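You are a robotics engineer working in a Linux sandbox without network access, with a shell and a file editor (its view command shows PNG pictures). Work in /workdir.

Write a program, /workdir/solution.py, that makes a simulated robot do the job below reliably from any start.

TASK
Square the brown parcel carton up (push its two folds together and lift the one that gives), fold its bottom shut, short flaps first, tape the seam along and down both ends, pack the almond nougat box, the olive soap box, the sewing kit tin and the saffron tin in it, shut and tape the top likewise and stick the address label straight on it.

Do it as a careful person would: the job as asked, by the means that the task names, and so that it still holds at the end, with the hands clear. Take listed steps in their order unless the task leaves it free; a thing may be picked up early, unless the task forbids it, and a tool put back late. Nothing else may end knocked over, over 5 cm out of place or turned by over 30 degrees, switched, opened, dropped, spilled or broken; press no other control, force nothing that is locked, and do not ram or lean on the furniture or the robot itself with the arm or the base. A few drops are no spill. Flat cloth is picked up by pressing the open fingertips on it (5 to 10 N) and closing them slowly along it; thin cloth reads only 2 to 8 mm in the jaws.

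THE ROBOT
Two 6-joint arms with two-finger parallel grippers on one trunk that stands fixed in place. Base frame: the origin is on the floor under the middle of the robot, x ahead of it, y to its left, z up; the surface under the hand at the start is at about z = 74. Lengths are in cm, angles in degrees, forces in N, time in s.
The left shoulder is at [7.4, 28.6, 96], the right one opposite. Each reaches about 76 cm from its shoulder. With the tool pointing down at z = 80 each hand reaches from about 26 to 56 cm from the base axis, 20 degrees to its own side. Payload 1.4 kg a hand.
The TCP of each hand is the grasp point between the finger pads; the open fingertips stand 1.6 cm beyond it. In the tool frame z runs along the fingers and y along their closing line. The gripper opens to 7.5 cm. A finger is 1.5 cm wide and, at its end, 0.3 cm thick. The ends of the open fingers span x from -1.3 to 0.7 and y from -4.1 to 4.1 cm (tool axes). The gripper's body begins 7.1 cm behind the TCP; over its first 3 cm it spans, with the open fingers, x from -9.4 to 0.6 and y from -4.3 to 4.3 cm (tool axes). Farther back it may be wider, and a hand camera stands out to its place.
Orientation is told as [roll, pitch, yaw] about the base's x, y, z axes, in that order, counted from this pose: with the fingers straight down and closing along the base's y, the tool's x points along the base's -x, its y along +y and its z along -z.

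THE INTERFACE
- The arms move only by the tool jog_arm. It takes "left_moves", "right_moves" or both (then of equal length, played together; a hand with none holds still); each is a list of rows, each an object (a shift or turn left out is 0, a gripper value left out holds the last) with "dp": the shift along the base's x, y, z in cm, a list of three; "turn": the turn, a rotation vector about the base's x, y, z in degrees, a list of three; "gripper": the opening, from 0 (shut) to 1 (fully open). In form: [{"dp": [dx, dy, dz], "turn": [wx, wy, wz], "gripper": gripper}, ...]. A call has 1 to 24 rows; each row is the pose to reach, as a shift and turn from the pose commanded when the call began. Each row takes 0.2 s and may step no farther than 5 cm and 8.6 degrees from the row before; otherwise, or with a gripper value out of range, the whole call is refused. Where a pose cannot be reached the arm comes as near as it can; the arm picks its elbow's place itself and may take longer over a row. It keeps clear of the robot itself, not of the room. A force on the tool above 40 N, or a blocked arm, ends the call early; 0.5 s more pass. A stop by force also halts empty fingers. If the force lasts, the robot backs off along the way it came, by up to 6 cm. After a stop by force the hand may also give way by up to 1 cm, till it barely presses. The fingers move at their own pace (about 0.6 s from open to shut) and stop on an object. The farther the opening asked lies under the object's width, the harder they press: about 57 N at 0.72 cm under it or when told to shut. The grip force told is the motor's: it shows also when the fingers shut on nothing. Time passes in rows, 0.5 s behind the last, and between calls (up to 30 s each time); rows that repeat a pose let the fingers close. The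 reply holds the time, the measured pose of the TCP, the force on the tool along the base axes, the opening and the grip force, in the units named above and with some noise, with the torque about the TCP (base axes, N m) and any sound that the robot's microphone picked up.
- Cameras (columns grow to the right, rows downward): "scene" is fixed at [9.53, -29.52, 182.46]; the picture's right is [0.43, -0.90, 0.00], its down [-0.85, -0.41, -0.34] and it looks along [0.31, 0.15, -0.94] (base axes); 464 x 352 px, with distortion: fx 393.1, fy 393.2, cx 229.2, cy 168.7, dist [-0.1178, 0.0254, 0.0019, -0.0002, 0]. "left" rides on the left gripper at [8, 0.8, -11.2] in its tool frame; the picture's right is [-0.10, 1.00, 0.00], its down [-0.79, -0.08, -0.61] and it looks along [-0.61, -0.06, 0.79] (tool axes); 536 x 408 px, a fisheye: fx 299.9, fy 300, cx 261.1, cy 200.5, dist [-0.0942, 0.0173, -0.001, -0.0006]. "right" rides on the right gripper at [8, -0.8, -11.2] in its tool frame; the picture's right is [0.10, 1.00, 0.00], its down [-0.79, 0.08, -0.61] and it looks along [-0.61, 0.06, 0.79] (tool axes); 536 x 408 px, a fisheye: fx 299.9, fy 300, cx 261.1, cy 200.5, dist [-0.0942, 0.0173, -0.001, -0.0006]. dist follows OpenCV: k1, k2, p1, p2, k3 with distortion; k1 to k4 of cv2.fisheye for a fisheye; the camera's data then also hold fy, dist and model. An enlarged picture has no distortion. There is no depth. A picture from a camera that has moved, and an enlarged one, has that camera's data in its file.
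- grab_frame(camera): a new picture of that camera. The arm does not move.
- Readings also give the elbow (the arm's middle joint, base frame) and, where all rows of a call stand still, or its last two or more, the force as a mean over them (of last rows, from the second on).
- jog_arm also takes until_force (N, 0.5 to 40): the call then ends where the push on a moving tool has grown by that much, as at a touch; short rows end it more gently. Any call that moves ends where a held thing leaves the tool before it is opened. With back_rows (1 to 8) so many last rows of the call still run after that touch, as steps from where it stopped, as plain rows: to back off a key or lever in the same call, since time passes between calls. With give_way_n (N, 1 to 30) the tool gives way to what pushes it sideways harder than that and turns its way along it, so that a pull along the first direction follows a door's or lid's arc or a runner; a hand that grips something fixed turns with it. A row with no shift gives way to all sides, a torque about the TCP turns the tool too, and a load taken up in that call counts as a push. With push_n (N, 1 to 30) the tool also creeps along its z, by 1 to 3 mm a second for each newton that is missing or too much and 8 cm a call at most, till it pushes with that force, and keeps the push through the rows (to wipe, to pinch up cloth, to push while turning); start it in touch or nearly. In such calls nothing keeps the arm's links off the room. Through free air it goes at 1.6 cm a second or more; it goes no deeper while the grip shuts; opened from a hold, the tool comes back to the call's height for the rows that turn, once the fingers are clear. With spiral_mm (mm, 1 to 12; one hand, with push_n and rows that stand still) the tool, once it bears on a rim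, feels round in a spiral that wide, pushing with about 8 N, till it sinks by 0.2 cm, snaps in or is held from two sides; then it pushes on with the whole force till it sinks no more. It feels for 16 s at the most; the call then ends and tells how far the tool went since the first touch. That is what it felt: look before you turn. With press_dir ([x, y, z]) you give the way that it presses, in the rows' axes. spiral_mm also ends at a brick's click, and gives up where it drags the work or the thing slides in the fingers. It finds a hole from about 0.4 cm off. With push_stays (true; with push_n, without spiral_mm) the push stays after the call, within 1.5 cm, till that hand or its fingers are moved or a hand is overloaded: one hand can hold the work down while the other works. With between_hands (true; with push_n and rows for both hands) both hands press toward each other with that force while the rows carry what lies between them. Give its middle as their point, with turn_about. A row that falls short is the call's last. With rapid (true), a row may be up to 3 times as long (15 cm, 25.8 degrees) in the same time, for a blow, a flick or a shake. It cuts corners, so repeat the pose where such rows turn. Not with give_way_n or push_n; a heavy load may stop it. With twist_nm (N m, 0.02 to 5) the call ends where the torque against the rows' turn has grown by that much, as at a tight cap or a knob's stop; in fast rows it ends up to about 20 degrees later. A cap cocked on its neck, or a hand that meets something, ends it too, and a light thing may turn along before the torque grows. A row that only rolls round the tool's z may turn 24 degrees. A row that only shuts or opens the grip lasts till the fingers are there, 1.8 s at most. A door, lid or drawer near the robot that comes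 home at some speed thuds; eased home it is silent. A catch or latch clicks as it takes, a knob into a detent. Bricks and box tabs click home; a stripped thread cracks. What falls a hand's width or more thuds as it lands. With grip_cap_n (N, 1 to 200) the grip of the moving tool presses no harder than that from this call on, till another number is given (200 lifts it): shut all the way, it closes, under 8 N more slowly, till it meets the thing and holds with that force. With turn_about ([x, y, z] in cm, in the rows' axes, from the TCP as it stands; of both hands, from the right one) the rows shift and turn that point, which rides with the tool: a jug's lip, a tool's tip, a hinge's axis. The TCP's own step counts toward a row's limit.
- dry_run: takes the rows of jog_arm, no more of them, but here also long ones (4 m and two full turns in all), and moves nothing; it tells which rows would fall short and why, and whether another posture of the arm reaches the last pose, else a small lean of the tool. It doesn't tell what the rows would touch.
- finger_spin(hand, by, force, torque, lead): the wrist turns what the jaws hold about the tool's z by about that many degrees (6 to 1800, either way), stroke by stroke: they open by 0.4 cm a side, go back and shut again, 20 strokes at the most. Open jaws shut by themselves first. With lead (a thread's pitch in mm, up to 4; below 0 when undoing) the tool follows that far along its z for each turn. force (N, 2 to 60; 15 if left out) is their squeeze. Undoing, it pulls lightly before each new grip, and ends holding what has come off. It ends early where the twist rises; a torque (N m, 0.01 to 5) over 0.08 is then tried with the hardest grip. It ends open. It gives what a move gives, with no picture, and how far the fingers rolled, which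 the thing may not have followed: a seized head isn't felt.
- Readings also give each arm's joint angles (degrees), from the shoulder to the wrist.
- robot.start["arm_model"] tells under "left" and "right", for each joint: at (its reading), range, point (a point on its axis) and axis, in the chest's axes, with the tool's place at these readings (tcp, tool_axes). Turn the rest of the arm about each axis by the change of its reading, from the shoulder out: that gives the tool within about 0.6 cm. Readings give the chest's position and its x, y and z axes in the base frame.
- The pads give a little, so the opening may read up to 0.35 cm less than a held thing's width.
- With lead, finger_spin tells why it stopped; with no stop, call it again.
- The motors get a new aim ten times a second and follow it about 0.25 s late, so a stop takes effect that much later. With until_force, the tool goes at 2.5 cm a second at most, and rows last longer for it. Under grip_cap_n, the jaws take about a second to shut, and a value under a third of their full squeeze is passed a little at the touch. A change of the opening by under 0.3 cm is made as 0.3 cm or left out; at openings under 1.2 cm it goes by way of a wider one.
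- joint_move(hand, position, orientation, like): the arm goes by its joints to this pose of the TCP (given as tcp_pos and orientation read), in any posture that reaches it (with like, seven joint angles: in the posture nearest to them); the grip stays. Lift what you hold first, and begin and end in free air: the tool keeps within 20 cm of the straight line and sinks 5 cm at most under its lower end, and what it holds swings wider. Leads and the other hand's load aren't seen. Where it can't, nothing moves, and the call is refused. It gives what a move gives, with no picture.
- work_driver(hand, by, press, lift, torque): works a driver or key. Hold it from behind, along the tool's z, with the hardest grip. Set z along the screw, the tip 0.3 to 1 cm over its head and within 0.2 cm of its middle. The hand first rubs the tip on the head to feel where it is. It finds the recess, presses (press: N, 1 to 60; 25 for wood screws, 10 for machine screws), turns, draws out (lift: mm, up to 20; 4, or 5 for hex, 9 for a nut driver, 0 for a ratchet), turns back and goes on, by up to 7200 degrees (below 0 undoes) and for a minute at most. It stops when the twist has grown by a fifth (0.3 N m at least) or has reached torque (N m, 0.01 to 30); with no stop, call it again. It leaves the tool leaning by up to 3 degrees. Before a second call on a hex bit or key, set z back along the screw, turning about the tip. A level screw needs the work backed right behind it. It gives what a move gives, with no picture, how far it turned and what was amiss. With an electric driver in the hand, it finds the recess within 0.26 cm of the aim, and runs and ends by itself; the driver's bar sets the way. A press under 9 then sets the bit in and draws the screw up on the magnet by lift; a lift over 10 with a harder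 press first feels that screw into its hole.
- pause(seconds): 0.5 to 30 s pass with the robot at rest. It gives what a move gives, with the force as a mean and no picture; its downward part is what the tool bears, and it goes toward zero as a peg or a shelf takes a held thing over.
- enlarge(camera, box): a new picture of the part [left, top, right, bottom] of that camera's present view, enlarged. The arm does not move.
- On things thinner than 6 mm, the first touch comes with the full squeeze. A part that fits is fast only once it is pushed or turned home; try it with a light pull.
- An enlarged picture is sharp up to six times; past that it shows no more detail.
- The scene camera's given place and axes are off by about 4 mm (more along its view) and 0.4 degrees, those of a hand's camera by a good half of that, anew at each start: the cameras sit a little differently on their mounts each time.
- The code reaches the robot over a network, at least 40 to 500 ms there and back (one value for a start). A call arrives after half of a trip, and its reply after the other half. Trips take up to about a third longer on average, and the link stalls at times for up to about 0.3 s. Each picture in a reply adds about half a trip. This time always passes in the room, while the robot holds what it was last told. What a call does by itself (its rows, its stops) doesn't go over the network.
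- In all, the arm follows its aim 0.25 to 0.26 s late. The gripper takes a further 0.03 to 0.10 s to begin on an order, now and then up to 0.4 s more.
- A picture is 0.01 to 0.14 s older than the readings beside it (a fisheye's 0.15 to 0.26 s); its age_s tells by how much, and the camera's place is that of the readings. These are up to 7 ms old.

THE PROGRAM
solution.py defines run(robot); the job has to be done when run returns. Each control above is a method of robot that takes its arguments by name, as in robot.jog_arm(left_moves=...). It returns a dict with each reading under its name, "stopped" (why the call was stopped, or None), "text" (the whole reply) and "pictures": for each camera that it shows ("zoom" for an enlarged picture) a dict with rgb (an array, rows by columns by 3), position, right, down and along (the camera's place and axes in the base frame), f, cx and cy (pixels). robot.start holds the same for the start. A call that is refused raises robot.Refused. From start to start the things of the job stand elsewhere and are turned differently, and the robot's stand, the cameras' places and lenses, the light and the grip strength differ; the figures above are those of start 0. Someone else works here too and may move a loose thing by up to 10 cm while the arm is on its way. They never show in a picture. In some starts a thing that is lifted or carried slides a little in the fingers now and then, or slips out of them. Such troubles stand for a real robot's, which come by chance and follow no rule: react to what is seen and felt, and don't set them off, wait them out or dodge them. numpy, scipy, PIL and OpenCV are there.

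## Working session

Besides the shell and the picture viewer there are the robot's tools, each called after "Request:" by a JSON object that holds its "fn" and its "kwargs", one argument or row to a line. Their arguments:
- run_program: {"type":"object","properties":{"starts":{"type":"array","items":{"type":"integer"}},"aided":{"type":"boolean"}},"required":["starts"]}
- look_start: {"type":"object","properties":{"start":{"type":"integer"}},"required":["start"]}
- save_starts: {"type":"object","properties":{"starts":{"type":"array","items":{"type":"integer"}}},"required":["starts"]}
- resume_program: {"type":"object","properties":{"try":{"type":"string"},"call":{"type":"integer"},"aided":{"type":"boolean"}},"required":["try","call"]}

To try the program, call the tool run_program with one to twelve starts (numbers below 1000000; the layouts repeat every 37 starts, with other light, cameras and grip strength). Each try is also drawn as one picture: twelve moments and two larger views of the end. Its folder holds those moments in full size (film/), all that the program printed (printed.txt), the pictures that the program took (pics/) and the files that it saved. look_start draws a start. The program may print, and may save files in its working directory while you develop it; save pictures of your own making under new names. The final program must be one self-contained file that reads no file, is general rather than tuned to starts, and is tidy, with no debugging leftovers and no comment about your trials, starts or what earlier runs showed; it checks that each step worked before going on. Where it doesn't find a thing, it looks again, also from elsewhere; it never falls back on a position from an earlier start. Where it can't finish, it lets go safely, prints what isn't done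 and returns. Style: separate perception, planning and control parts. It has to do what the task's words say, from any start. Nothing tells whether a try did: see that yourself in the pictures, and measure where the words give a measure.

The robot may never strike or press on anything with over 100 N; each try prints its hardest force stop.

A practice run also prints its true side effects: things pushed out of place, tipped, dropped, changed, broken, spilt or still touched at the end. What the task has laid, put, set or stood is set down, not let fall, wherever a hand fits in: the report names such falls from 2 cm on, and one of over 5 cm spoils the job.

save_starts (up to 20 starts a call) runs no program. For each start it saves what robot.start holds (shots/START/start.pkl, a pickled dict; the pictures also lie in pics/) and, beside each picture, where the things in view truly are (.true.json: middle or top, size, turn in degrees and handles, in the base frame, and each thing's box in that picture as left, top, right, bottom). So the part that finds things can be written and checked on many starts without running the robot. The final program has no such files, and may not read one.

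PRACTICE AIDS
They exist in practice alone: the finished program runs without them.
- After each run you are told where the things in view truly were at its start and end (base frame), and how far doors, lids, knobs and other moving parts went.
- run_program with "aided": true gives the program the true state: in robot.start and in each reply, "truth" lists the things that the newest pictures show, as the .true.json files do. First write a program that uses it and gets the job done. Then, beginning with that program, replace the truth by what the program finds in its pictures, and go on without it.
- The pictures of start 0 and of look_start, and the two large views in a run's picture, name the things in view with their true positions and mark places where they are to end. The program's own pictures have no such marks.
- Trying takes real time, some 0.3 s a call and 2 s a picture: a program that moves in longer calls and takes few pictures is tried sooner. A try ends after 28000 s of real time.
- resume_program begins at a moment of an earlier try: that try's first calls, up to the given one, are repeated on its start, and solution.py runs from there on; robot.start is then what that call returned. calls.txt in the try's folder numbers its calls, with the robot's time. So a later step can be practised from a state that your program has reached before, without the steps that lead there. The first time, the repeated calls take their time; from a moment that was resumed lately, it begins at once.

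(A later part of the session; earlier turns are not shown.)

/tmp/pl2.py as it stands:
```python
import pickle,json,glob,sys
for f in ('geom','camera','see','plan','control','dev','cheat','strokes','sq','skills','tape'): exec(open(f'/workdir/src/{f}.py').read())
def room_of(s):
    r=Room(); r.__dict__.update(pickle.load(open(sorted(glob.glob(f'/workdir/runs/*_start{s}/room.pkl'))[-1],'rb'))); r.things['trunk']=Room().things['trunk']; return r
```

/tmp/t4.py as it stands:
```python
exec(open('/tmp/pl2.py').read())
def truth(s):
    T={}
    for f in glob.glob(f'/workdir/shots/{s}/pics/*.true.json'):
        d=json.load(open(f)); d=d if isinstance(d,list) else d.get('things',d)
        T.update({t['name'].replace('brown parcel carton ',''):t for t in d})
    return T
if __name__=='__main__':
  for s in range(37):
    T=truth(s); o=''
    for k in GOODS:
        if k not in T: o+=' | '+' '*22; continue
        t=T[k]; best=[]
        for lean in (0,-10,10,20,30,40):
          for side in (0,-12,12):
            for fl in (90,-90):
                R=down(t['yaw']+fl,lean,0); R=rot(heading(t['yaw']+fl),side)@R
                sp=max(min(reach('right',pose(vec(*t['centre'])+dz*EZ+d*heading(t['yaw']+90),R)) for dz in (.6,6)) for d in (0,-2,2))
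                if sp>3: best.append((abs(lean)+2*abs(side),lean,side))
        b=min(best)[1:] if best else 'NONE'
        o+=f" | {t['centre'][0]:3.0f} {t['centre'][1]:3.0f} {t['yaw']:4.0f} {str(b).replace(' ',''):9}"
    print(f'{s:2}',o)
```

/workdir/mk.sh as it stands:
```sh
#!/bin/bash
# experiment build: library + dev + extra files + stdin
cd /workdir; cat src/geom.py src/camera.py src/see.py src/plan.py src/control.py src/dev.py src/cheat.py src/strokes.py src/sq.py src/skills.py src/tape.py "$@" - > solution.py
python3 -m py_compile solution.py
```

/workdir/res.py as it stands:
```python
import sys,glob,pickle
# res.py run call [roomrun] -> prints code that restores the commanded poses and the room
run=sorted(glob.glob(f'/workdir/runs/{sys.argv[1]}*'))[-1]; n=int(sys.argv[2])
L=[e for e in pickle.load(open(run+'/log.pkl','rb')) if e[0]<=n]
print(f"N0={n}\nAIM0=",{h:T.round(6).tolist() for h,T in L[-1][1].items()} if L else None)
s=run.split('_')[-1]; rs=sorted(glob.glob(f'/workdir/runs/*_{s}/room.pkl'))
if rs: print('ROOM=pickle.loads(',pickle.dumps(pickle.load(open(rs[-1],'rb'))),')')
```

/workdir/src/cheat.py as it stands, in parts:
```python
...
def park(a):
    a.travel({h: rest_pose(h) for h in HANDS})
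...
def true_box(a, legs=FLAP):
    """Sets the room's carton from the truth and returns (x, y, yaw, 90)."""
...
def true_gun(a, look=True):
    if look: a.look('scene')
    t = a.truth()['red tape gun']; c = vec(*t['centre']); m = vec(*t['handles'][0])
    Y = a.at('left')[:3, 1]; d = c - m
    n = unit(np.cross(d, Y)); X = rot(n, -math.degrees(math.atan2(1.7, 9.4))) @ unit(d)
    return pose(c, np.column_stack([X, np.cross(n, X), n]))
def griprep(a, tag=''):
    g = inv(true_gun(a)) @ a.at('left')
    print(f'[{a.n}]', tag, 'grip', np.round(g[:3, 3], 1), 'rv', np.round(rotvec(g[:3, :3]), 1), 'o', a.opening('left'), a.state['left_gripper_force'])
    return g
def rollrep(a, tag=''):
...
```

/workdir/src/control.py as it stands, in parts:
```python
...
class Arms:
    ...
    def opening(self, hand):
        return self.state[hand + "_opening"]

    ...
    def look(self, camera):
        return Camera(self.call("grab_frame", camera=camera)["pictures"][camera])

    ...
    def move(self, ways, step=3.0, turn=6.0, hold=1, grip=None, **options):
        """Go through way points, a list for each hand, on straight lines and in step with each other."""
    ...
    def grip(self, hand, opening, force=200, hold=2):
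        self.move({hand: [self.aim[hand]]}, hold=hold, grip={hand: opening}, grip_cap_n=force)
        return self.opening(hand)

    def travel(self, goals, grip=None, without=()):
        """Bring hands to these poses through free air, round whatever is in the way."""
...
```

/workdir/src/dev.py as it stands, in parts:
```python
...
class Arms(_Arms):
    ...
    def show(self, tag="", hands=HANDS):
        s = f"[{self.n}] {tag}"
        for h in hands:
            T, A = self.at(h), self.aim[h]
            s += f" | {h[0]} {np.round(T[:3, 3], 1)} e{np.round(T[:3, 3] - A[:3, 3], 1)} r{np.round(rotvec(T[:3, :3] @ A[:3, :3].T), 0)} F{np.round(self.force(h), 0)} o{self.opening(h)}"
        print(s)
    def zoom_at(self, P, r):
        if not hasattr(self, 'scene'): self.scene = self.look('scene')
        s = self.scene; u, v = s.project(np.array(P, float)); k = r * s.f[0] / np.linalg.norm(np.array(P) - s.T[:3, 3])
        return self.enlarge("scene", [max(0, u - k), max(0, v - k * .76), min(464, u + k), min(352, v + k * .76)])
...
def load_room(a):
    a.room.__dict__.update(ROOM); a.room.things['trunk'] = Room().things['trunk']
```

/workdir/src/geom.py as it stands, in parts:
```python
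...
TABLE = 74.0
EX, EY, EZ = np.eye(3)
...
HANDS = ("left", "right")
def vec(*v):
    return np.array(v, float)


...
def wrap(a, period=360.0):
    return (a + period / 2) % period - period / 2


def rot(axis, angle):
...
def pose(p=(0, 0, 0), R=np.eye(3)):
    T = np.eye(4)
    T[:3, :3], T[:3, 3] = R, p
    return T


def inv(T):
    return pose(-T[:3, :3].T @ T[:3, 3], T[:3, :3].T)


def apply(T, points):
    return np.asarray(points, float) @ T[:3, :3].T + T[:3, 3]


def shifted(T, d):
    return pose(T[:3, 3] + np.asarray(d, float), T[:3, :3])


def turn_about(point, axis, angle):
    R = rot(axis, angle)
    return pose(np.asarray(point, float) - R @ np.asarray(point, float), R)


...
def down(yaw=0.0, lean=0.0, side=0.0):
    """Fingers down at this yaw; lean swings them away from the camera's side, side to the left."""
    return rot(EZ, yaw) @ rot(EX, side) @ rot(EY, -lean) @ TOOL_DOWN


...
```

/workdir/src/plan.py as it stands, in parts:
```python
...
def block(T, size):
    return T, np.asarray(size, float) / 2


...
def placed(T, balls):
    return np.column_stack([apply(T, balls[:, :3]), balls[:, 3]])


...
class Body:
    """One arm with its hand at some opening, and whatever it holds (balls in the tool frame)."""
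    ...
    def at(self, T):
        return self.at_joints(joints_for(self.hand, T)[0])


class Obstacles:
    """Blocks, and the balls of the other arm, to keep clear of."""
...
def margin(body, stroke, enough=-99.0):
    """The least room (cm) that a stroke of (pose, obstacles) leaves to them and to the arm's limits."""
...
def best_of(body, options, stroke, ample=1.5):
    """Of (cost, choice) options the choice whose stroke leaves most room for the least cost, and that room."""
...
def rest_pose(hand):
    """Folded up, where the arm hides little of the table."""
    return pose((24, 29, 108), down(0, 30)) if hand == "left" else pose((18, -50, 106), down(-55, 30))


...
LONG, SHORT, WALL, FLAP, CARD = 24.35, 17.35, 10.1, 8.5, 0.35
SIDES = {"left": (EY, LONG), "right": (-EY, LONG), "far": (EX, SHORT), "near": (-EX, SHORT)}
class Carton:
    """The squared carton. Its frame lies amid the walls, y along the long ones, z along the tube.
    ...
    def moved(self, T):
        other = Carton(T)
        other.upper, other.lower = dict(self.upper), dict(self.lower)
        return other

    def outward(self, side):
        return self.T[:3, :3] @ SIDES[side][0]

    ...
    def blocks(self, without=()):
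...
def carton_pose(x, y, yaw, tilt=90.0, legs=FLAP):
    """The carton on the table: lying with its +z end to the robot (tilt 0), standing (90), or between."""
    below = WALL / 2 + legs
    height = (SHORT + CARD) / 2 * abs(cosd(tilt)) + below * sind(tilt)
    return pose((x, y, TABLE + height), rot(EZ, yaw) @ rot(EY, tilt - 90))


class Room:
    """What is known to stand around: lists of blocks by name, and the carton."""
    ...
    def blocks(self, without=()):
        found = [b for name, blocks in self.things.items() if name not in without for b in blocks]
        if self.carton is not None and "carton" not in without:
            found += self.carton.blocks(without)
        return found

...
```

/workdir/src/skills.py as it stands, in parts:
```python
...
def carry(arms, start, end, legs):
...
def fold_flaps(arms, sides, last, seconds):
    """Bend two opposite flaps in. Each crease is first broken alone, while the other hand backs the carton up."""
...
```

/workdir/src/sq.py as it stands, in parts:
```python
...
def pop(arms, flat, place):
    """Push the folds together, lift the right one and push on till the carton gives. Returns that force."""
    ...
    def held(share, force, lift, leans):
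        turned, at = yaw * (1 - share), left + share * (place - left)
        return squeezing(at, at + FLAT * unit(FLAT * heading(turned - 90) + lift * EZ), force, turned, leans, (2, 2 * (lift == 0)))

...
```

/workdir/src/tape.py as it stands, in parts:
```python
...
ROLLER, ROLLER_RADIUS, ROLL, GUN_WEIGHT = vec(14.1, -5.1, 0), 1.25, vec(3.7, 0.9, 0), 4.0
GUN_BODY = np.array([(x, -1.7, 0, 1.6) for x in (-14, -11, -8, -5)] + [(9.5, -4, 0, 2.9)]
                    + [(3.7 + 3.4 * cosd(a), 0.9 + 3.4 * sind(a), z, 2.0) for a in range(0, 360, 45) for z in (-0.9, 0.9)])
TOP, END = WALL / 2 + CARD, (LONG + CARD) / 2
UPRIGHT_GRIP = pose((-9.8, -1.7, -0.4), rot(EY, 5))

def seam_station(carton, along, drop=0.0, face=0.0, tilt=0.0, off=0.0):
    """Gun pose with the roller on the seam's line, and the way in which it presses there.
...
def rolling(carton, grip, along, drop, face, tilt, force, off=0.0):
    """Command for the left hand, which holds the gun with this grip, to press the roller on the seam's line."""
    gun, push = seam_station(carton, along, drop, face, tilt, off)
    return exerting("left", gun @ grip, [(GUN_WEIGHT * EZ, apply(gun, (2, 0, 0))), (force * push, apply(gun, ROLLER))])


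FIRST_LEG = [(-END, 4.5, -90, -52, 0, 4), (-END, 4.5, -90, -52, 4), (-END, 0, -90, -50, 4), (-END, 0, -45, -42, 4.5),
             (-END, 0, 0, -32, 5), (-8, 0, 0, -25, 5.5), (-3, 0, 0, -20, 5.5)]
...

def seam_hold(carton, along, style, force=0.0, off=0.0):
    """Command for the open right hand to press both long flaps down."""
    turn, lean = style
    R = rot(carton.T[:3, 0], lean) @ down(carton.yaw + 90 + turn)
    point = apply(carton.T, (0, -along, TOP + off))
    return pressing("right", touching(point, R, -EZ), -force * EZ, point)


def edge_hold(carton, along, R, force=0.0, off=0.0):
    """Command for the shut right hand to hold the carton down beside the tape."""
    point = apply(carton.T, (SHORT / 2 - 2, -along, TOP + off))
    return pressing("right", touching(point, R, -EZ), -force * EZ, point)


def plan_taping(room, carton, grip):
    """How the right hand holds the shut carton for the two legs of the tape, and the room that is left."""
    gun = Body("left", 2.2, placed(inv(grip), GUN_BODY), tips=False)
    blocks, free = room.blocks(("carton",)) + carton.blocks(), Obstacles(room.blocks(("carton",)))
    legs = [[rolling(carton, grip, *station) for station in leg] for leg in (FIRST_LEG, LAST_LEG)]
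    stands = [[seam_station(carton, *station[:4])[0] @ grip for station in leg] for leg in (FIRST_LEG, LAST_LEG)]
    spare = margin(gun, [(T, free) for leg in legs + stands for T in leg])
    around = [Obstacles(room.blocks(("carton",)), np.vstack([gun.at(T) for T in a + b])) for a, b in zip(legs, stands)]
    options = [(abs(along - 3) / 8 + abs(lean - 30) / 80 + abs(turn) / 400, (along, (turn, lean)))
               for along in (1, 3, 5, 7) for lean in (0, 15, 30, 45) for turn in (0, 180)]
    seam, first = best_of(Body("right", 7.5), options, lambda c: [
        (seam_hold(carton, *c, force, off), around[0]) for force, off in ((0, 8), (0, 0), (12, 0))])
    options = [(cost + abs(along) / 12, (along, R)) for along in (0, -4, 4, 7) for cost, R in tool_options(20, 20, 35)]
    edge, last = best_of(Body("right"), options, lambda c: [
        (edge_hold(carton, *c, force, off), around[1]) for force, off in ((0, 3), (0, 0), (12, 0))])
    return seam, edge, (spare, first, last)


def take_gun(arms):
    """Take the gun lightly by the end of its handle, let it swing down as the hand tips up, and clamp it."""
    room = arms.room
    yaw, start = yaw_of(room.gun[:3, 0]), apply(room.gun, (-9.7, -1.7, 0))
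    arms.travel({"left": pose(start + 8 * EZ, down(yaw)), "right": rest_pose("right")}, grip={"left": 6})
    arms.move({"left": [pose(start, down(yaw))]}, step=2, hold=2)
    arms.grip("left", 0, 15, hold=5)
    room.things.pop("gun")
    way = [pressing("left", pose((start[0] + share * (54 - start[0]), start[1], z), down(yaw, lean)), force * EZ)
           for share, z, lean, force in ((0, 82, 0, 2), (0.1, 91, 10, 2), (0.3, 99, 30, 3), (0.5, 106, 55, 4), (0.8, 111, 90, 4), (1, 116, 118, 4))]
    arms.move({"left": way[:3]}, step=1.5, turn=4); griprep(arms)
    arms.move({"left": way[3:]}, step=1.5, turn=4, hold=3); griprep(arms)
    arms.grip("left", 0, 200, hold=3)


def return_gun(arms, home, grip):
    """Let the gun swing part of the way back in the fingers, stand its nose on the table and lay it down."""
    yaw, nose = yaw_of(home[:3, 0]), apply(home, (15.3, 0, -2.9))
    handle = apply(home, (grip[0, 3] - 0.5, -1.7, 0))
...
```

```bash
cd /workdir; cat > src/pack.py <<'E'


# --------------------------------------------------------------------------------------
# Packing. A good's frame lies in its middle, y along its length
# --------------------------------------------------------------------------------------

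GOODS = {"almond nougat box": (5.0, 12.5, 2.6), "olive soap box": (5.4, 8.5, 3.4),
         "sewing kit tin": (5.6, 9.2, 2.4), "saffron tin": (4.6, 6.6, 2.4)}
SLOTS = {"almond nougat box": [(-4.0, y, 0) for y in (0, 1.5)], "olive soap box": [(3.8, -5.2, 0)],
         "sewing kit tin": [(3.8, 5.4, 0)], "saffron tin": [(-3.7, y, 2.6) for y in (0, 1.5)]}


def good_grip(size, flip, along, lean, across=False):
    """The TCP in a good's frame."""
    return rot_pose(flip + 90 * across) @ pose((0, along, 2.0 - size[2] / 2), down(90, lean))


def rot_pose(yaw):
    return pose(R=rot(EZ, yaw))


def fetching(good, grip, tilt=0.0):
    """TCP poses above and at a good, with the hand tilted sideways."""
    T = good @ grip
    T = turn_about(T[:3, 3], np.cross(T[:3, 1], EZ), tilt) @ T
    return [shifted(T, 6.5 * EZ), T]


def stowing(carton, size, slot, along, lean):
    """TCP poses above, on the way to and at a good's slot; the hand leans away from the wall beside it."""
    good = carton.T @ pose((slot[0], slot[1], slot[2] + size[2] / 2 - WALL / 2 + CARD))
    T = good @ good_grip(size, 0, along, lean)
    T = shifted(turn_about(T[:3, 3], carton.T[:3, 1], -14 * np.sign(slot[0])) @ T, 0.6 * EZ)
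    middle = apply(carton.T, (0.4 * slot[0], 0.5 * (slot[1] + along), 0))
    return [pose(np.r_[middle[:2], z], T[:3, :3]) for z in (TABLE + 23.5, TABLE + 15)] + [shifted(T, 3.5 * EZ), T]


def plan_packing(room, name):
    """Poses to fetch a good and to stow it with the same grip, and the room that they leave."""
    size, good = GOODS[name], room.goods[name]
    table, inside = Obstacles(room.blocks((name, "table"))), Obstacles(room.blocks((name, "table")))
    wide, close, best = Body("right", min(size[0] + 2, 7.5)), Body("right", size[0] + 0.6), (-99, -99, None, None, None)
    for along, lean in itertools.product(np.linspace(-1, 1, 7) * min(size[1] / 2 - 1.2, 3), (0, 8, 16, 24, -8)):
        stows = [stowing(room.carton, size, slot, along, lean) for slot in SLOTS[name]]
        spare, k = max((margin(close, [(T, inside) for T in way]), k) for k, way in enumerate(stows))
        for flip, tilt in itertools.product((0, 180), (0, -12, 12)):
            cost = abs(along) / 12 + abs(tilt) / 25
            if min(spare, 1.0) - cost > best[0]:
                fetch = fetching(good, good_grip(size, flip, along, lean), tilt)
                least = min(spare, margin(wide, [(T, table) for T in fetch]))
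                if min(least, 1.0) - cost > best[0]:
                    best = (min(least, 1.0) - cost, least, fetch, stows[k], (along, lean, flip, tilt, spare))
    return best[1:]


def pack(arms, name):
    room, size = arms.room, GOODS[name]
    spare, fetch, stow, info = plan_packing(room, name); print(name, round(spare, 1), np.round(info, 1))
    arms.travel({"right": fetch[0], "left": rest_pose("left")}, grip={"right": min(size[0] + 2, 7.5)})
    arms.move({"right": [fetch[1]]}, step=1.5, hold=2); arms.show('at', ['right'])
    width = arms.grip("right", 0, 14, hold=5)
    room.things.pop(name)
    arms.held["right"] = placed(inv(fetch[1]) @ room.goods[name], np.array([(0, y, 0, size[0] / 2) for y in (1 - size[1] / 2, 0, size[1] / 2 - 1)]))
    arms.move({"right": [fetch[0]]}, step=1.5)
    arms.travel({"right": stow[0]})
    arms.move({"right": stow[1:] + [shifted(stow[-1], -0.8 * EZ)]}, step=1.5, hold=2); arms.show(f'in {width} {stow[-1][:3, 3]}', ['right'])
    arms.grip("right", width + 1.1)
    arms.held["right"] = None
    arms.move({"right": stow[-2::-1]}, step=2)
E
sed -i 's#src/tape.py "\$@"#src/tape.py src/pack.py "$@"#' mk.sh; sed -i "s/'skills','tape')/'skills','tape','pack')/" /tmp/pl2.py
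cat >> src/cheat.py <<'E'
def goodsrep(a, tag=''):
    a.look('scene'); T = a.truth(); C = inv(a.room.carton.T)
    print(f'[{a.n}]', tag, [(k.split()[1], np.round(apply(C, T[k]['centre']), 1).tolist(), T[k].get('tilt')) for k in GOODS if k in T and k not in a.room.things])
E
python3 res.py 107_start7 176 > /tmp/r.py
./mk.sh /tmp/r.py <<'E'
def run(robot):
    a=Arms(robot,Room()); load_room(a)
    a.room.carton=Carton(carton_pose(46.85,-.1,-24,0),0,90)
    carry(a,(46.85,-.1,-24,0),(42,1,-45,90),CARD); park(a); true_box(a,CARD)
    for name in GOODS:
        pack(a,name); a.travel({'right':shifted(rest_pose('right'),(12,5,-3))}); true_box(a,CARD); goodsrep(a)
    a.zoom_at(a.room.carton.T[:3,3],20)
E
```

```text
(no output)
```

Request:
{"fn": "resume_program", "kwargs": {
  "try": "107_start7",
  "call": 176,
  "aided": true
}}

```text
start 7: the program ran to its end; ended at 542 s after 61 calls; force stops 0; side effects: olive soap box was let fall 3 cm into its place; picture: runs/108_start7/film.png
truly, at the start (base frame, cm): brown parcel carton middle [46.0, 4.5, 74.2], turned -90.0 degrees; almond nougat box middle [60.4, -43.7, 75.3], turned -1.0 degrees; brown parcel carton inside top [41.5, 4.5, 82.8], turned -90.0 degrees; olive soap box middle [39.0, -31.2, 75.7], turned -88.0 degrees; sewing kit tin middle [51.2, -30.5, 75.2], turned -71.0 degrees; saffron tin middle [36.4, -46.7, 75.2], turned -98.0 degrees; address label middle [50.5, 42.5, 81.5], turned -90.0 degrees; drawer front panel middle [38.3, -70.0, 77.6], turned -90.0 degrees; softener insert middle [42.5, -53.6, 75.9], turned -87.0 degrees; label feeder middle [53.1, 42.5, 77.7], turned -90.0 degrees; liquid detergent gate middle [55.0, -54.0, 76.8], turned -85.0 degrees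; red tape gun middle [49.4, 26.5, 76.9], turned 0.0 degrees; soap drawer body middle [54.6, -70.0, 76.4], turned -90.0 degrees; bleach insert middle [41.5, -85.9, 75.9], turned -94.0 degrees; brown parcel carton left bottom flap middle [37.0, 8.0, 74.9], turned to 0.0 degrees (shut 90.0, open 0.0); brown parcel carton left wall middle [46.0, 8.0, 74.9], turned to 2.0 degrees (shut 90.0, open 0.0)
truly, at the end (base frame, cm): brown parcel carton middle [48.2, -5.3, 79.2], turned -135.0 degrees; almond nougat box middle [39.6, 3.8, 76.0], turned -47.0 degrees; brown parcel carton inside top [42.1, 0.8, 74.8], turned -135.0 degrees; olive soap box middle [39.8, -7.6, 76.4], turned -44.0 degrees; sewing kit tin middle [49.1, 1.9, 75.9], turned -46.0 degrees; saffron tin middle [40.9, 4.7, 78.5], turned -47.0 degrees; address label middle [50.5, 42.5, 81.5], turned -90.0 degrees; brown parcel carton back top flap middle [36.2, 7.1, 88.6], turned to 1.1 degrees (shut 90.0, open 0.0); softener insert middle [42.5, -53.6, 75.9], turned -87.0 degrees; drawer front panel middle [38.3, -70.0, 77.6], turned -90.0 degrees; liquid detergent gate middle [55.0, -54.0, 76.8], turned -85.0 degrees; brown parcel carton back wall middle [36.2, 7.2, 79.2], turned to 89.2 degrees (shut 90.0, open 0.0); brown parcel carton left top flap middle [50.8, 9.4, 88.2], turned to 1.2 degrees (shut 90.0, open 0.0); brown parcel carton right top flap middle [33.5, -7.7, 88.2], turned to -0.7 degrees (shut 90.0, open 0.0); red tape gun middle [49.1, 25.9, 76.9], turned -4.0 degrees; brown parcel carton left wall middle [50.8, 9.5, 79.2], turned to 90.8 degrees (shut 90.0, open 0.0)
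truly, parts that move: brown parcel carton left bottom flap turns from 90 (shut) to 0 (open) degrees: 0 at the start, 0 to 91.1 on the way, 89.7 at the end; brown parcel carton left wall turns from 90 (shut) to 0 (open) degrees: 2 at the start, 2 to 90.8 on the way, 90.8 at the end; brown parcel carton front bottom flap turns from 90 (shut) to 0 (open) degrees: 90.3 at the start, 90 to 90.3 on the way, 90 at the end; brown parcel carton back bottom flap turns from 90 (shut) to 0 (open) degrees: 90.3 at the start, 90 to 90.3 on the way, 90 at the end; brown parcel carton right bottom flap turns from 90 (shut) to 0 (open) degrees: 101 at the start, 89.7 to 101 on the way, 89.7 at the end; brown parcel carton back wall turns from 90 (shut) to 0 (open) degrees: 89.2 at the start, 89.2 to 89.2 on the way, 89.2 at the end; brown parcel carton right wall turns from 90 (shut) to 0 (open) degrees: 90.8 at the start, 90.8 to 90.8 on the way, 90.8 at the end; brown parcel carton right top flap turns from 90 (shut) to 0 (open) degrees: -0 at the start, -10.9 to -0 on the way, -0.7 at the end
carry right ((-20, 0, -1), 12, 0) 2.499809399954108
[187] stands  ft 1@[ 8.8 -0.1] rt -0@[  0.2 -12.1] lt 1@[ 0.2 12.2] bt 1@[-8.5  0.3] rw 91 lw 91 | tips [-31.9   7.4  21.8] [ 8.7  0.9 11.1] F [ 1. -0.  1.] [-2. -4. -1.]
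true box 42.3 1.0 -45.6
almond nougat box 0.4 [  2.   16.    0.  -12.    0.4]
[191] at | r [ 60.5 -41.9  76.6] e[ 0.1 -0.2  0.7] r[-0. -0. -0.] F[ 1. -1.  2.] o6.99
[196] in 5.22 [40.9   5.24 77.3 ] | r [41.2  5.4 78.1] e[0.3 0.2 1.6] r[ 0. -0. -0.] F[0. 1. 4.] o4.86
true box 42.2 1.0 -45.8
[201]  [('nougat', [-4.0, 0.1, -3.4], 0)]
olive soap box -0.5 [ 0.   8.   0.   0.  -0.5]
[204] at | r [ 39.2 -31.2  76.1] e[0.2 0.  0.1] r[-0. -0. -0.] F[0. 1. 1.] o7.37
[208] in 5.42 [41.16 -5.39 77.3 ] | r [39.6 -6.7 80.2] e[-1.6 -1.3  3.8] r[-4.  2.  1.] F[-1.  4. 18.] o5.42
true box 42.2 1.0 -45.5
[213]  [('nougat', [-4.0, 0.1, -3.4], 0), ('soap', [4.4, -7.7, -3.0], 0)]
sewing kit tin 0.5 [-3.  16.   0.   0.   0.5]
[215] at | r [ 48.4 -31.5  76.5] e[ 0.  -0.   0.5] r[-0. -0. -0.] F[-1.  0.  2.] o7.5
[219] in 5.6 [46.62 -0.07 77.3 ] | r [46.6  0.  77.6] e[0.  0.1 1.1] r[-0. -0. -0.] F[-0.  2.  5.] o5.6
true box 42.2 1.0 -45.5
[224]  [('nougat', [-4.0, 0.1, -3.4], 0), ('soap', [4.4, -7.7, -3.0], 0), ('kit', [4.1, 5.6, -3.5], 0)]
saffron tin 0.9 [ 2.1 24.   0.   0.   0.9]
[226] at | r [ 38.6 -47.1  76.2] e[ 0.2 -0.1  0.2] r[-0. -0. -0.] F[0. 1. 0.] o6.71
[230] in 4.6 [42.22  6.12 79.9 ] | r [42.4  6.4 79.9] e[0.2 0.2 0.8] r[ 0. -0.  0.] F[-1. -1.  1.] o4.58
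true box 42.2 1.0 -45.5
[235]  [('nougat', [-3.9, 0.1, -3.4], 0), ('soap', [4.4, -7.7, -3.0], 0), ('kit', [4.1, 5.6, -3.5], 0), ('tin', [-3.6, 1.7, -0.9], 0)]
```

```bash
cd /workdir; python3 - <<'E'
s=open('src/pack.py').read()
s=s.replace("""table, inside = Obstacles(room.blocks((name, "table"))), Obstacles(room.blocks((name, "table")))""",
"""table = Obstacles(room.blocks((name, "table")))
    outside = [block(room.carton.T @ pose((across / 2 + 4.8) * out), 10 * abs(out) + 30 * (1 - abs(out)) - 2.8 * EZ) for out, across in SIDES.values()]
    inside = Obstacles(outside + room.things["trunk"])""")
s=s.replace("(3.8, -5.2, 0)","(3.8, -4.7, 0)").replace("(3.8, 5.4, 0)","(3.8, 5.8, 0)").replace("(0, 8, 16, 24, -8)","(0, 8, 16, 24, -5, -10)")
s=s.replace("0.5 * (slot[1] + along), 0))","slot[1] + along, 0))")
open('src/pack.py','w').write(s)
E
cat > /tmp/t5.py <<'E'
exec(open('/tmp/t4.py').read().split("if __name__")[0])
import time
t0=time.time()
for s in range(37):
    T=truth(s); r=Room(); r.goods={k:pose(T[k]['centre'],rot(EZ,T[k]['yaw'])) for k in GOODS if k in T}
    for k,P in r.goods.items(): r.things[k]=[block(P,GOODS[k])]
    r.carton=Carton(carton_pose(42,1,-47,90,CARD),0,90); o=''
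    for k in r.goods:
        sp,f,st,info=plan_packing(r,k); r.things.pop(k); o+=f' | {sp:4.1f} '+' '.join(f'{v:.0f}' for v in info[:4]).ljust(13)
    print(f'{s:2}',o)
print(time.time()-t0)
E
python3 /tmp/t5.py
```

```text
 0  |  0.5 2 24 180 0    | -1.9 3 8 0 0       |  0.4 -1 24 0 0     |  0.9 2 24 180 0   
 1  |  0.5 2 24 0 0      | -1.9 3 8 0 0       |  0.4 -1 24 0 0     |  0.9 2 24 0 0     
 2  |  0.5 2 24 180 0    | -1.9 3 8 0 0       |  0.4 -1 24 0 0     |  0.5 2 24 180 0   
 3  |  0.5 2 24 180 0    | -1.9 3 8 0 0       |  0.4 -1 24 0 0     | -3.8 -2 24 180 -12
 4  |  0.5 2 24 180 0    | -1.9 3 8 0 0       |  0.4 -1 24 0 0     |  0.9 2 24 0 0     
 5  |  0.5 2 24 0 0      | -1.9 3 8 0 0       |  0.4 -1 24 180 0   | -3.0 -1 24 0 12   
 6  |  0.5 2 24 0 0      | -2.7 3 8 0 0       |  0.4 -1 24 0 0     |  0.9 2 24 0 0     
 7  |  0.5 2 24 0 -12    | -1.9 3 8 0 0       |  0.4 -1 24 0 0     |  0.9 2 24 0 0     
 8  |  0.5 2 24 0 0      | -1.9 3 8 180 0     | -2.7 -3 24 180 12  | -1.2 0 24 180 -12 
 9  |  0.5 2 24 180 0    | -1.9 3 8 0 0       |  0.4 -1 24 0 0     |  0.2 1 24 0 -12   
10  |  0.5 2 24 0 0      | -1.9 3 8 0 0       |  0.4 -1 24 0 0     |  0.9 2 24 0 0     
11  |  0.5 2 24 0 0      | -1.9 3 8 0 0       |  0.4 -1 24 0 0     |  0.9 2 24 0 12    
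12  |  0.5 2 24 180 0    | -1.9 3 8 180 0     |  0.4 -1 24 0 0     |  0.9 2 24 180 0   
13  |  0.5 2 24 0 0      | -1.9 3 8 0 0       |  0.4 -1 24 0 0     |  0.9 2 24 0 0     
14  |  0.5 2 24 0 0      | -1.9 3 8 0 0       |  0.4 -1 24 180 0   |  0.9 2 24 0 0     
15  |  0.5 2 24 0 0      | -1.9 3 8 0 0       |  0.4 -1 24 180 0   |  0.9 2 24 0 0     
16  |  0.5 2 24 0 0      | -1.9 3 8 0 0       |  0.4 -1 24 180 -12 |  0.9 2 24 0 0     
17  |  0.5 2 24 0 0      | -3.2 3 16 0 12     | -6.1 -3 24 180 -12 | -5.5 -2 24 0 12   
18  |  0.5 2 24 0 0      | -1.9 3 8 180 0     |  0.4 -1 24 0 0     |  0.9 2 24 180 0   
19  |  0.5 2 24 180 0    | -1.9 3 8 0 0       |  0.4 -1 24 0 0     |  0.9 2 24 0 0     
20  |  0.5 2 24 180 0    | -1.9 3 8 0 0       |  0.4 -1 24 0 0     |  0.9 2 24 0 0     
21  |  0.5 2 24 0 0      | -1.9 3 8 0 0       | -2.6 -3 24 180 12  |  0.2 1 24 180 -12 
22  |  0.2 2 24 0 0      | -1.9 3 8 180 0     |  0.4 -1 24 0 0     |  0.9 2 24 0 0     
23  |  0.5 2 24 180 0    | -1.9 3 8 0 0       |  0.4 -1 24 0 0     |  0.9 2 24 180 12  
24  |  0.5 2 24 0 0      | -1.9 3 8 0 0       |  0.4 -1 24 0 0     |  0.9 2 24 180 0   
25  |  0.5 2 24 0 0      | -1.9 3 8 0 0       |  0.4 -1 24 0 0     | -0.2 1 16 0 0     
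26  |  0.5 2 24 180 0    | -1.9 3 8 180 0     |  0.4 -1 24 0 0     |  0.9 2 24 180 0   
27  |  0.5 2 24 0 12     | -1.9 3 8 180 0     |  0.4 -1 24 180 0   |  0.9 2 24 180 0   
28  |  0.5 2 24 180 0    | -1.9 3 8 0 0       |  0.4 -1 24 0 0     | -1.8 0 24 0 12    
29  |  0.5 2 24 180 0    | -1.9 3 8 0 0       |  0.4 -1 24 0 0     |  0.9 2 24 0 0     
30  |  0.5 2 24 180 0    | -1.9 3 8 0 0       | -3.4 -3 24 180 0   |  0.9 2 24 0 0     
31  |  0.5 2 24 180 0    | -1.9 3 8 0 0       |  0.4 -1 24 0 0     | -0.9 1 24 0 -12   
32  |  0.5 2 24 180 0    | -1.9 3 8 0 0       |  0.4 -1 24 0 0     |  0.9 2 24 0 12    
33  |  0.5 2 24 0 0      | -1.9 3 8 0 0       |  0.4 -1 24 0 0     |  0.9 2 24 0 0     
34  |  0.5 2 24 180 0    | -1.9 3 8 0 0       |  0.4 -1 24 180 0   |  0.9 2 24 0 0     
35  |  0.5 2 24 180 0    | -1.9 3 8 0 0       |  0.4 -2 24 180 0   |  0.9 2 24 0 12    
36  |  0.5 2 24 0 0      | -1.9 3 8 0 0       |  0.4 -1 24 0 0     |  0.9 2 24 0 -12   
7.885175466537476
```

```bash
cd /workdir; python3 - <<'E'
s=open('src/pack.py').read()
i=s.index('def good_grip'); j=s.index('def pack(')
s=s[:i]+'''def good_grip(good, size, along, lean, turn=0.0, tilt=0.0):
    """TCP pose at a good, off its middle by along; the hand may be turned against it and tilted sideways."""
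    frame = good @ pose((0, 0, 2.0 - size[2] / 2), rot(EZ, 180 * (abs(turn) > 90))) @ pose((0, along, 0))
    return frame @ pose(R=rot(EZ, wrap(turn, 180)) @ rot(EY, tilt) @ down(90, lean))


def stowing(carton, size, slot, along, lean):
    """TCP poses above, on the way to and at a good's slot; the hand tilts away from the wall beside it."""
    good = carton.T @ pose(vec(*slot) + (size[2] / 2 - WALL / 2 + CARD + 0.6) * EZ)
    T, high = (good_grip(good, size, along, angle, 0, -14 * np.sign(slot[0])) for angle in (lean, max(lean, 10)))
    inward = -0.6 * slot[0] * carton.T[:3, 0]
    return [shifted(high, inward + (21 - slot[2]) * EZ), shifted(high, inward + 14 * EZ), shifted(T, 0.7 * inward + 8 * EZ),
            shifted(T, 3.5 * EZ), T]


def plan_packing(room, name):
    """Poses to fetch a good and to stow it with the same grip, and the room that they leave."""
    size, good = GOODS[name], room.goods[name]
    table = Obstacles(room.blocks((name, "table")))
    inside = Obstacles([block(room.carton.T @ pose((across / 2 + 4.8) * out), 10 * abs(out) + 30 * (1 - abs(out)) - 2.8 * EZ)
                        for out, across in SIDES.values()])
    plans = []
    for along in np.linspace(-1, 1, 5) * min(size[1] / 2 - 1.2, 3):
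        (slot, lean), spare = best_of(
            Body("right", size[0] + 0.6), [(abs(lean - 8) / 100, (slot, lean)) for slot in SLOTS[name] for lean in (8, 0, 16, 24, -5, -10)],
            lambda choice: [(T, inside) for T in stowing(room.carton, size, choice[0], along, choice[1])], 0.8)
        if spare > -1:
            options = [(abs(more) / 40 + abs(tilt) / 25 + abs(wrap(turn, 180)) / 40, (lean + more, turn, tilt))
                       for more in (0, 10, -10, 20, 30) for turn in (0, 180, 25, -25, 155, -155) for tilt in (0, -12, 12)]
            fetching = lambda choice: [shifted(good_grip(good, size, along, *choice), up * EZ) for up in (6.5, 0)]
            choice, free = best_of(Body("right", 7.5), options, lambda c: [(T, table) for T in fetching(c)], 1.0)
            cost = next(cost for cost, option in options if option == choice)
            plans.append((min(spare, 0.8) + min(free, 1.0) - cost - abs(along) / 12, min(spare, free), fetching(choice),
                          stowing(room.carton, size, slot, along, lean), (along, lean, *choice)))
    return max(plans, key=lambda plan: plan[0])[1:]


'''+s[j:]
open('src/pack.py','w').write(s)
E
sed -i 's/info\[:4\]).ljust(13)/info).ljust(17)/' /tmp/t5.py; python3 /tmp/t5.py | awk 'NR<2||/ -[0-9]\.|25|55|12/||NR>37'
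```

```text
 0  |  0.5 3 24 24 180 0     | -0.3 3 0 0 0 0         |  0.4 -2 24 24 0 0      |  0.9 2 24 24 180 0    
 1  |  0.5 3 24 24 0 0       | -0.3 3 0 0 0 0         |  0.4 -2 24 24 0 0      |  0.9 2 24 24 0 0      
 2  |  0.5 3 24 24 180 0     | -0.3 3 0 0 0 0         |  0.4 -2 24 24 0 0      |  0.9 2 24 24 0 12     
 3  |  0.5 3 24 24 180 0     | -0.3 3 0 0 0 0         |  0.4 -2 24 24 0 0      |  0.6 2 24 54 180 0    
 4  |  0.5 3 24 24 180 0     | -0.3 3 0 0 0 0         |  0.4 -2 24 24 0 0      |  0.9 2 24 24 0 0      
 5  |  0.5 3 24 24 0 0       | -0.3 3 0 0 0 0         |  0.4 -2 24 24 180 0    |  0.9 2 24 34 25 12    
 6  |  0.5 3 24 24 0 0       | -0.3 3 0 30 180 0      |  0.4 -2 24 24 0 0      |  0.9 2 24 24 0 0      
 7  |  0.5 3 24 24 180 12    | -0.3 3 0 0 0 0         |  0.4 -2 24 24 0 0      |  0.9 2 24 24 0 0      
 8  |  0.5 3 24 24 0 0       | -0.3 3 0 0 180 0       |  0.4 -2 24 34 180 0    |  0.9 2 24 44 180 0    
 9  |  0.5 3 24 24 180 0     | -0.3 3 0 0 0 12        |  0.4 -2 24 24 0 0      |  0.9 2 24 34 0 0      
10  |  0.5 3 24 24 0 0       | -0.3 3 0 0 0 0         |  0.4 -2 24 24 0 0      |  0.9 2 24 24 0 0      
11  |  0.5 3 24 24 0 0       | -0.3 3 0 0 0 0         |  0.4 -2 24 24 0 0      |  0.9 2 24 34 0 0      
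12  |  0.5 3 24 24 180 0     | -0.3 3 0 0 180 0       |  0.4 -2 24 24 0 0      |  0.9 2 24 24 180 0    
13  |  0.5 3 24 24 0 0       | -0.3 3 0 -10 0 0       |  0.4 -2 24 24 0 0      |  0.9 2 24 24 0 0      
14  |  0.5 3 24 24 0 0       | -0.3 3 0 20 0 0        |  0.4 -2 24 24 180 0    |  0.9 2 24 24 0 0      
15  |  0.5 3 24 24 0 0       | -0.3 3 0 0 0 0         |  0.4 -2 24 24 180 0    |  0.9 2 24 24 0 0      
16  |  0.5 3 24 24 0 0       | -0.3 3 0 0 0 0         |  0.4 -2 24 14 180 -12  |  0.9 2 24 24 0 0      
17  |  0.5 3 24 24 0 0       | -0.3 3 0 30 0 0        |  0.4 -2 24 44 180 0    |  0.9 2 24 54 25 0     
18  |  0.3 2 24 24 0 0       | -0.3 3 0 0 180 0       |  0.4 -2 24 24 0 0      |  0.9 2 24 24 180 0    
19  |  0.5 3 24 24 180 0     | -0.3 3 0 0 0 0         |  0.4 -2 24 24 0 0      |  0.9 2 24 24 0 0      
20  |  0.5 3 24 24 180 0     | -0.3 3 0 0 0 0         |  0.4 -2 24 24 0 0      |  0.9 2 24 24 0 0      
21  |  0.5 3 24 24 0 0       | -0.3 3 0 0 0 0         |  0.4 -2 24 44 180 0    |  0.9 2 24 34 180 0    
22  |  0.5 3 24 24 0 -12     | -0.3 3 0 0 180 0       |  0.4 -2 24 24 0 0      |  0.9 2 24 24 0 0      
23  |  0.5 3 24 24 180 0     | -0.3 3 0 0 0 0         |  0.4 -2 24 24 0 0      |  0.9 2 24 24 180 12   
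24  |  0.5 3 24 24 0 0       | -0.3 3 0 0 0 0         |  0.4 -2 24 24 0 0      |  0.9 2 24 24 180 0    
25  |  0.5 3 24 24 0 0       | -0.3 3 0 0 180 0       |  0.4 -2 24 24 0 0      |  0.9 2 24 14 0 0      
26  |  0.5 3 24 24 180 0     | -0.3 3 0 0 180 0       |  0.4 -2 24 24 0 0      |  0.9 2 24 24 180 0    
27  |  0.5 3 24 34 0 0       | -0.3 3 0 0 180 0       |  0.4 -2 24 24 180 0    |  0.9 2 24 24 180 0    
28  |  0.5 3 24 24 180 0     | -0.3 3 0 0 0 0         |  0.4 -2 24 24 0 0      |  0.9 2 24 44 25 0     
29  |  0.5 3 24 24 180 0     | -0.3 3 0 10 0 0        |  0.4 -2 24 24 0 0      |  0.9 2 24 24 0 0      
30  |  0.5 3 24 24 180 0     | -0.3 3 0 0 0 0         |  0.4 -2 24 44 180 0    |  0.9 2 24 24 0 0      
31  |  0.3 2 24 24 180 0     | -0.8 2 -5 -5 0 0       |  0.4 -2 24 24 0 0      |  0.9 2 24 44 0 0      
32  |  0.5 3 24 24 180 0     | -0.3 3 0 0 0 0         |  0.4 -2 24 24 0 0      |  0.9 2 24 24 0 12     
33  |  0.5 3 24 24 0 0       | -0.3 3 0 0 0 0         |  0.4 -2 24 24 0 0      |  0.9 2 24 24 0 0      
34  |  0.5 3 24 24 180 12    | -0.3 3 0 0 0 0         |  0.4 -2 24 24 180 0    |  0.9 2 24 24 0 0      
35  |  0.5 3 24 24 180 0     | -0.3 3 0 0 0 0         |  0.4 -2 24 34 180 0    |  0.9 2 24 24 0 12     
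36  |  0.5 3 24 24 0 0       | -0.3 3 0 0 0 0         |  0.4 -2 24 24 0 0      |  0.9 2 24 24 0 -12    
4.201478719711304
```

```bash
cd /workdir; sed -i 's/(3.8, -4.7, 0)/(3.8, -4.4, 0)/' src/pack.py; python3 - <<'E'
s=open('src/tape.py').read()
i=s.index('FIRST_LEG ='); j=s.index('def seam_hold')
s=s[:i]+'''# Stations are (along, drop, face, tilt, force, distance off the surface)
BEFORE_FIRST, BEFORE_LAST = (-END, 5.5, -90, -44, 0, 3), (END, 4.5, 90, 47, 0, 3)
UP_FIRST_WALL = [(-END, 5.5, -90, -44, 5), (-END, 0.5, -90, -44, 5)]
ONTO_TOP = [(-END, -1, -90, -42, 4), (-END, -2.5, -90, -38, 1), (-11.3, 0, 0, -34, 0, 1), (-11.3, 0, 0, -32, 6)]
FIRST_HALF = [(-3, 0, 0, -22, 6)]
SECOND_HALF = [(4, 0, 0, -2, 6), (END, 0, 0, 20, 6), (END + 3.5, 0, 0, 26, 5)]
DOWN_LAST_WALL = [(END, 4.5, 90, 47, 5), (END, 0.8, 90, 47, 5), (END, 5.5, 90, 47, 5)]
CUT = [(END, 5, 90, 26, 4), (END, 4, 90, 28, 0, 2.5), (END, -9, 90, 15, 0, 2.5)]
FIRST_LEG = [BEFORE_FIRST, UP_FIRST_WALL[0], ONTO_TOP[0], ONTO_TOP[-1], *FIRST_HALF]
LAST_LEG = [*FIRST_HALF, *SECOND_HALF, BEFORE_LAST, *DOWN_LAST_WALL[1:], CUT[-1]]


'''+s[j:]
s=s.replace("""    stands = [[seam_station(carton, *station[:4])[0] @ grip for station in leg] for leg in (FIRST_LEG, LAST_LEG)]""",
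"""    stands = [[seam_station(carton, *station[:4], *station[5:])[0] @ grip for station in leg] for leg in (FIRST_LEG, LAST_LEG)]""")
s+='''

class Taping:
    """Runs the gun in the left hand along the seam while the right hand holds the carton."""

    def __init__(self, arms, grip):
        self.arms, self.grip, self.aside = arms, grip, 0.0
        self.carton = arms.room.carton

    def roll(self, stations, **options):
        """Go through these stations. Tells whether tape was heard coming off the roll."""
        self.arms.heard = []
        way = [shifted(rolling(self.carton, self.grip, *station), self.aside * self.carton.T[:3, 0]) for station in stations]
        self.arms.move({"left": way}, **{"step": 1.0, "turn": 4.0, "hold": 0, **options})
        heard = list(self.arms.heard); rollrep(self.arms, ' '.join(f'{v:.0f}' for v in stations[-1][:5]))
        return "rip" in heard

    def astray(self):
        """How far the roller is beside the seam, by the arm's readings."""
        return apply(inv(self.carton.T) @ self.arms.at("left") @ inv(self.grip), ROLLER)[0]

    def sight(self):
        self.grip = inv(sight_gun(self.arms, self.arms.at("left") @ inv(self.grip))) @ self.arms.at("left")

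    def line_up(self, station):
        self.roll([station], step=1.5)
        self.sight()
        for attempt in range(3):
            self.roll([station], hold=1)
            if abs(self.astray()) < 0.3:
                break
            self.aside -= self.astray()

    def run(self):
        arms, carton = self.arms, self.carton
        seam, edge, spare = plan_taping(arms.room, carton.shut(), self.grip); print('taping', seam, edge[0], edge[1][:, 2], np.round(spare, 1))
        arms.travel({"right": seam_hold(carton, *seam, 0, 8.5)}, grip={"right": 7.5})
        arms.move({"right": [seam_hold(carton, *seam, force, off) for force, off in ((0, 5), (8, 3.5), (12, 0))]}, step=1.2)
        arms.room.carton = carton.shut()
        arms.travel({"left": seam_station(carton, *BEFORE_FIRST[:4], 5)[0] @ self.grip})
        self.line_up(BEFORE_FIRST)
        self.roll(UP_FIRST_WALL)
        self.roll(ONTO_TOP)
        self.roll(FIRST_HALF)
        arms.move({"right": [seam_hold(carton, *seam, 0, 0), seam_hold(carton, *seam, 0, 3)]}, step=2, hold=0)
        arms.move({"right": [edge_hold(carton, *edge, force, off) for force, off in ((0, 3), (0, 0), (12, 0))]}, step=2, grip={"right": 0})
        self.sight()
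        self.aside -= self.astray()
        self.roll(SECOND_HALF[:1]); self.roll(SECOND_HALF[1:2]); self.roll(SECOND_HALF[2:])
        self.line_up(BEFORE_LAST)
        self.roll(DOWN_LAST_WALL)
        self.roll(CUT, step=2)
        self.roll([(-8, 0, 0, -8, 0, 7)], step=3)
        arms.move({"right": [edge_hold(carton, *edge, 0, 4)]})
        arms.travel({"right": rest_pose("right")})
'''
s=s.replace('''    arms.grip("left", 0, 200, hold=3)


def return_gun''','''    arms.grip("left", 0, 200, hold=3)
    arms.held["left"], arms.weight["left"] = placed(inv(UPRIGHT_GRIP), GUN_BODY), (GUN_WEIGHT, apply(inv(UPRIGHT_GRIP), (2, 0, 0)))
    return inv(sight_gun(arms, arms.at("left") @ inv(UPRIGHT_GRIP))) @ arms.at("left")


def return_gun''').replace("UPRIGHT_GRIP = pose((-9.8, -1.7, -0.4), rot(EY, 5))","UPRIGHT_GRIP = pose((-11.0, -1.7, -1.0), rot(EY, -10))")
s=s.replace('''; griprep(arms)
    arms.move({"left": way[3:]}, step=1.5, turn=4, hold=3); griprep(arms)''','''
    arms.move({"left": way[3:]}, step=1.5, turn=4, hold=3); griprep(arms, 'hangs')''')
open('src/tape.py','w').write(s)
s=open('src/plan.py').read()
s=s.replace('''    def outward(self, side):''','''    def shut(self):
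        other = self.moved(self.T)
        other.upper = dict.fromkeys(SIDES, 90)
        return other

    def outward(self, side):''')
open('src/plan.py','w').write(s)
E
cat >> src/cheat.py <<'E'
VIEWS = []
def record(a, tag, cams, **ctx):
    VIEWS.append(dict(tag=tag, n=a.n, cams=cams, truth=a.truth(), at={h: a.at(h) for h in HANDS}, opening={h: a.opening(h) for h in HANDS}, room=pickle.dumps(a.room.__dict__), **ctx))
    pickle.dump(VIEWS, open('views.pkl', 'wb'))
def sight_gun(a, guess):
    a.look('scene')
    try: return true_gun(a, False)
    except KeyError: print('gun unseen'); return guess
E
sed -i 's/room=pickle.dumps(a.room.__dict__), //' src/cheat.py
python3 res.py 108_start7 201 > /tmp/r.py
./mk.sh /tmp/r.py <<'E'
def run(robot):
    a=Arms(robot,Room()); load_room(a); a.room.things.pop("almond nougat box")
    a.room.carton=Carton(carton_pose(42.2,1,-45.8,90,CARD),0,90)
    for name in list(GOODS)[1:]: pack(a,name)
    park(a); true_box(a,CARD); goodsrep(a)
    fold_flaps(a,dict(left='left',right='right'),130,20); true_box(a,CARD)
    fold_flaps(a,dict(left='near',right='far'),100,8); true_box(a,CARD)
    home=a.room.gun; t=Taping(a,take_gun(a)); t.run(); a.zoom_at(a.room.carton.T[:3,3],20)
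    return_gun(a,home,UPRIGHT_GRIP); park(a); true_box(a,CARD); a.zoom_at(a.room.carton.T[:3,3],20)
E
```

```text
(no output)
```

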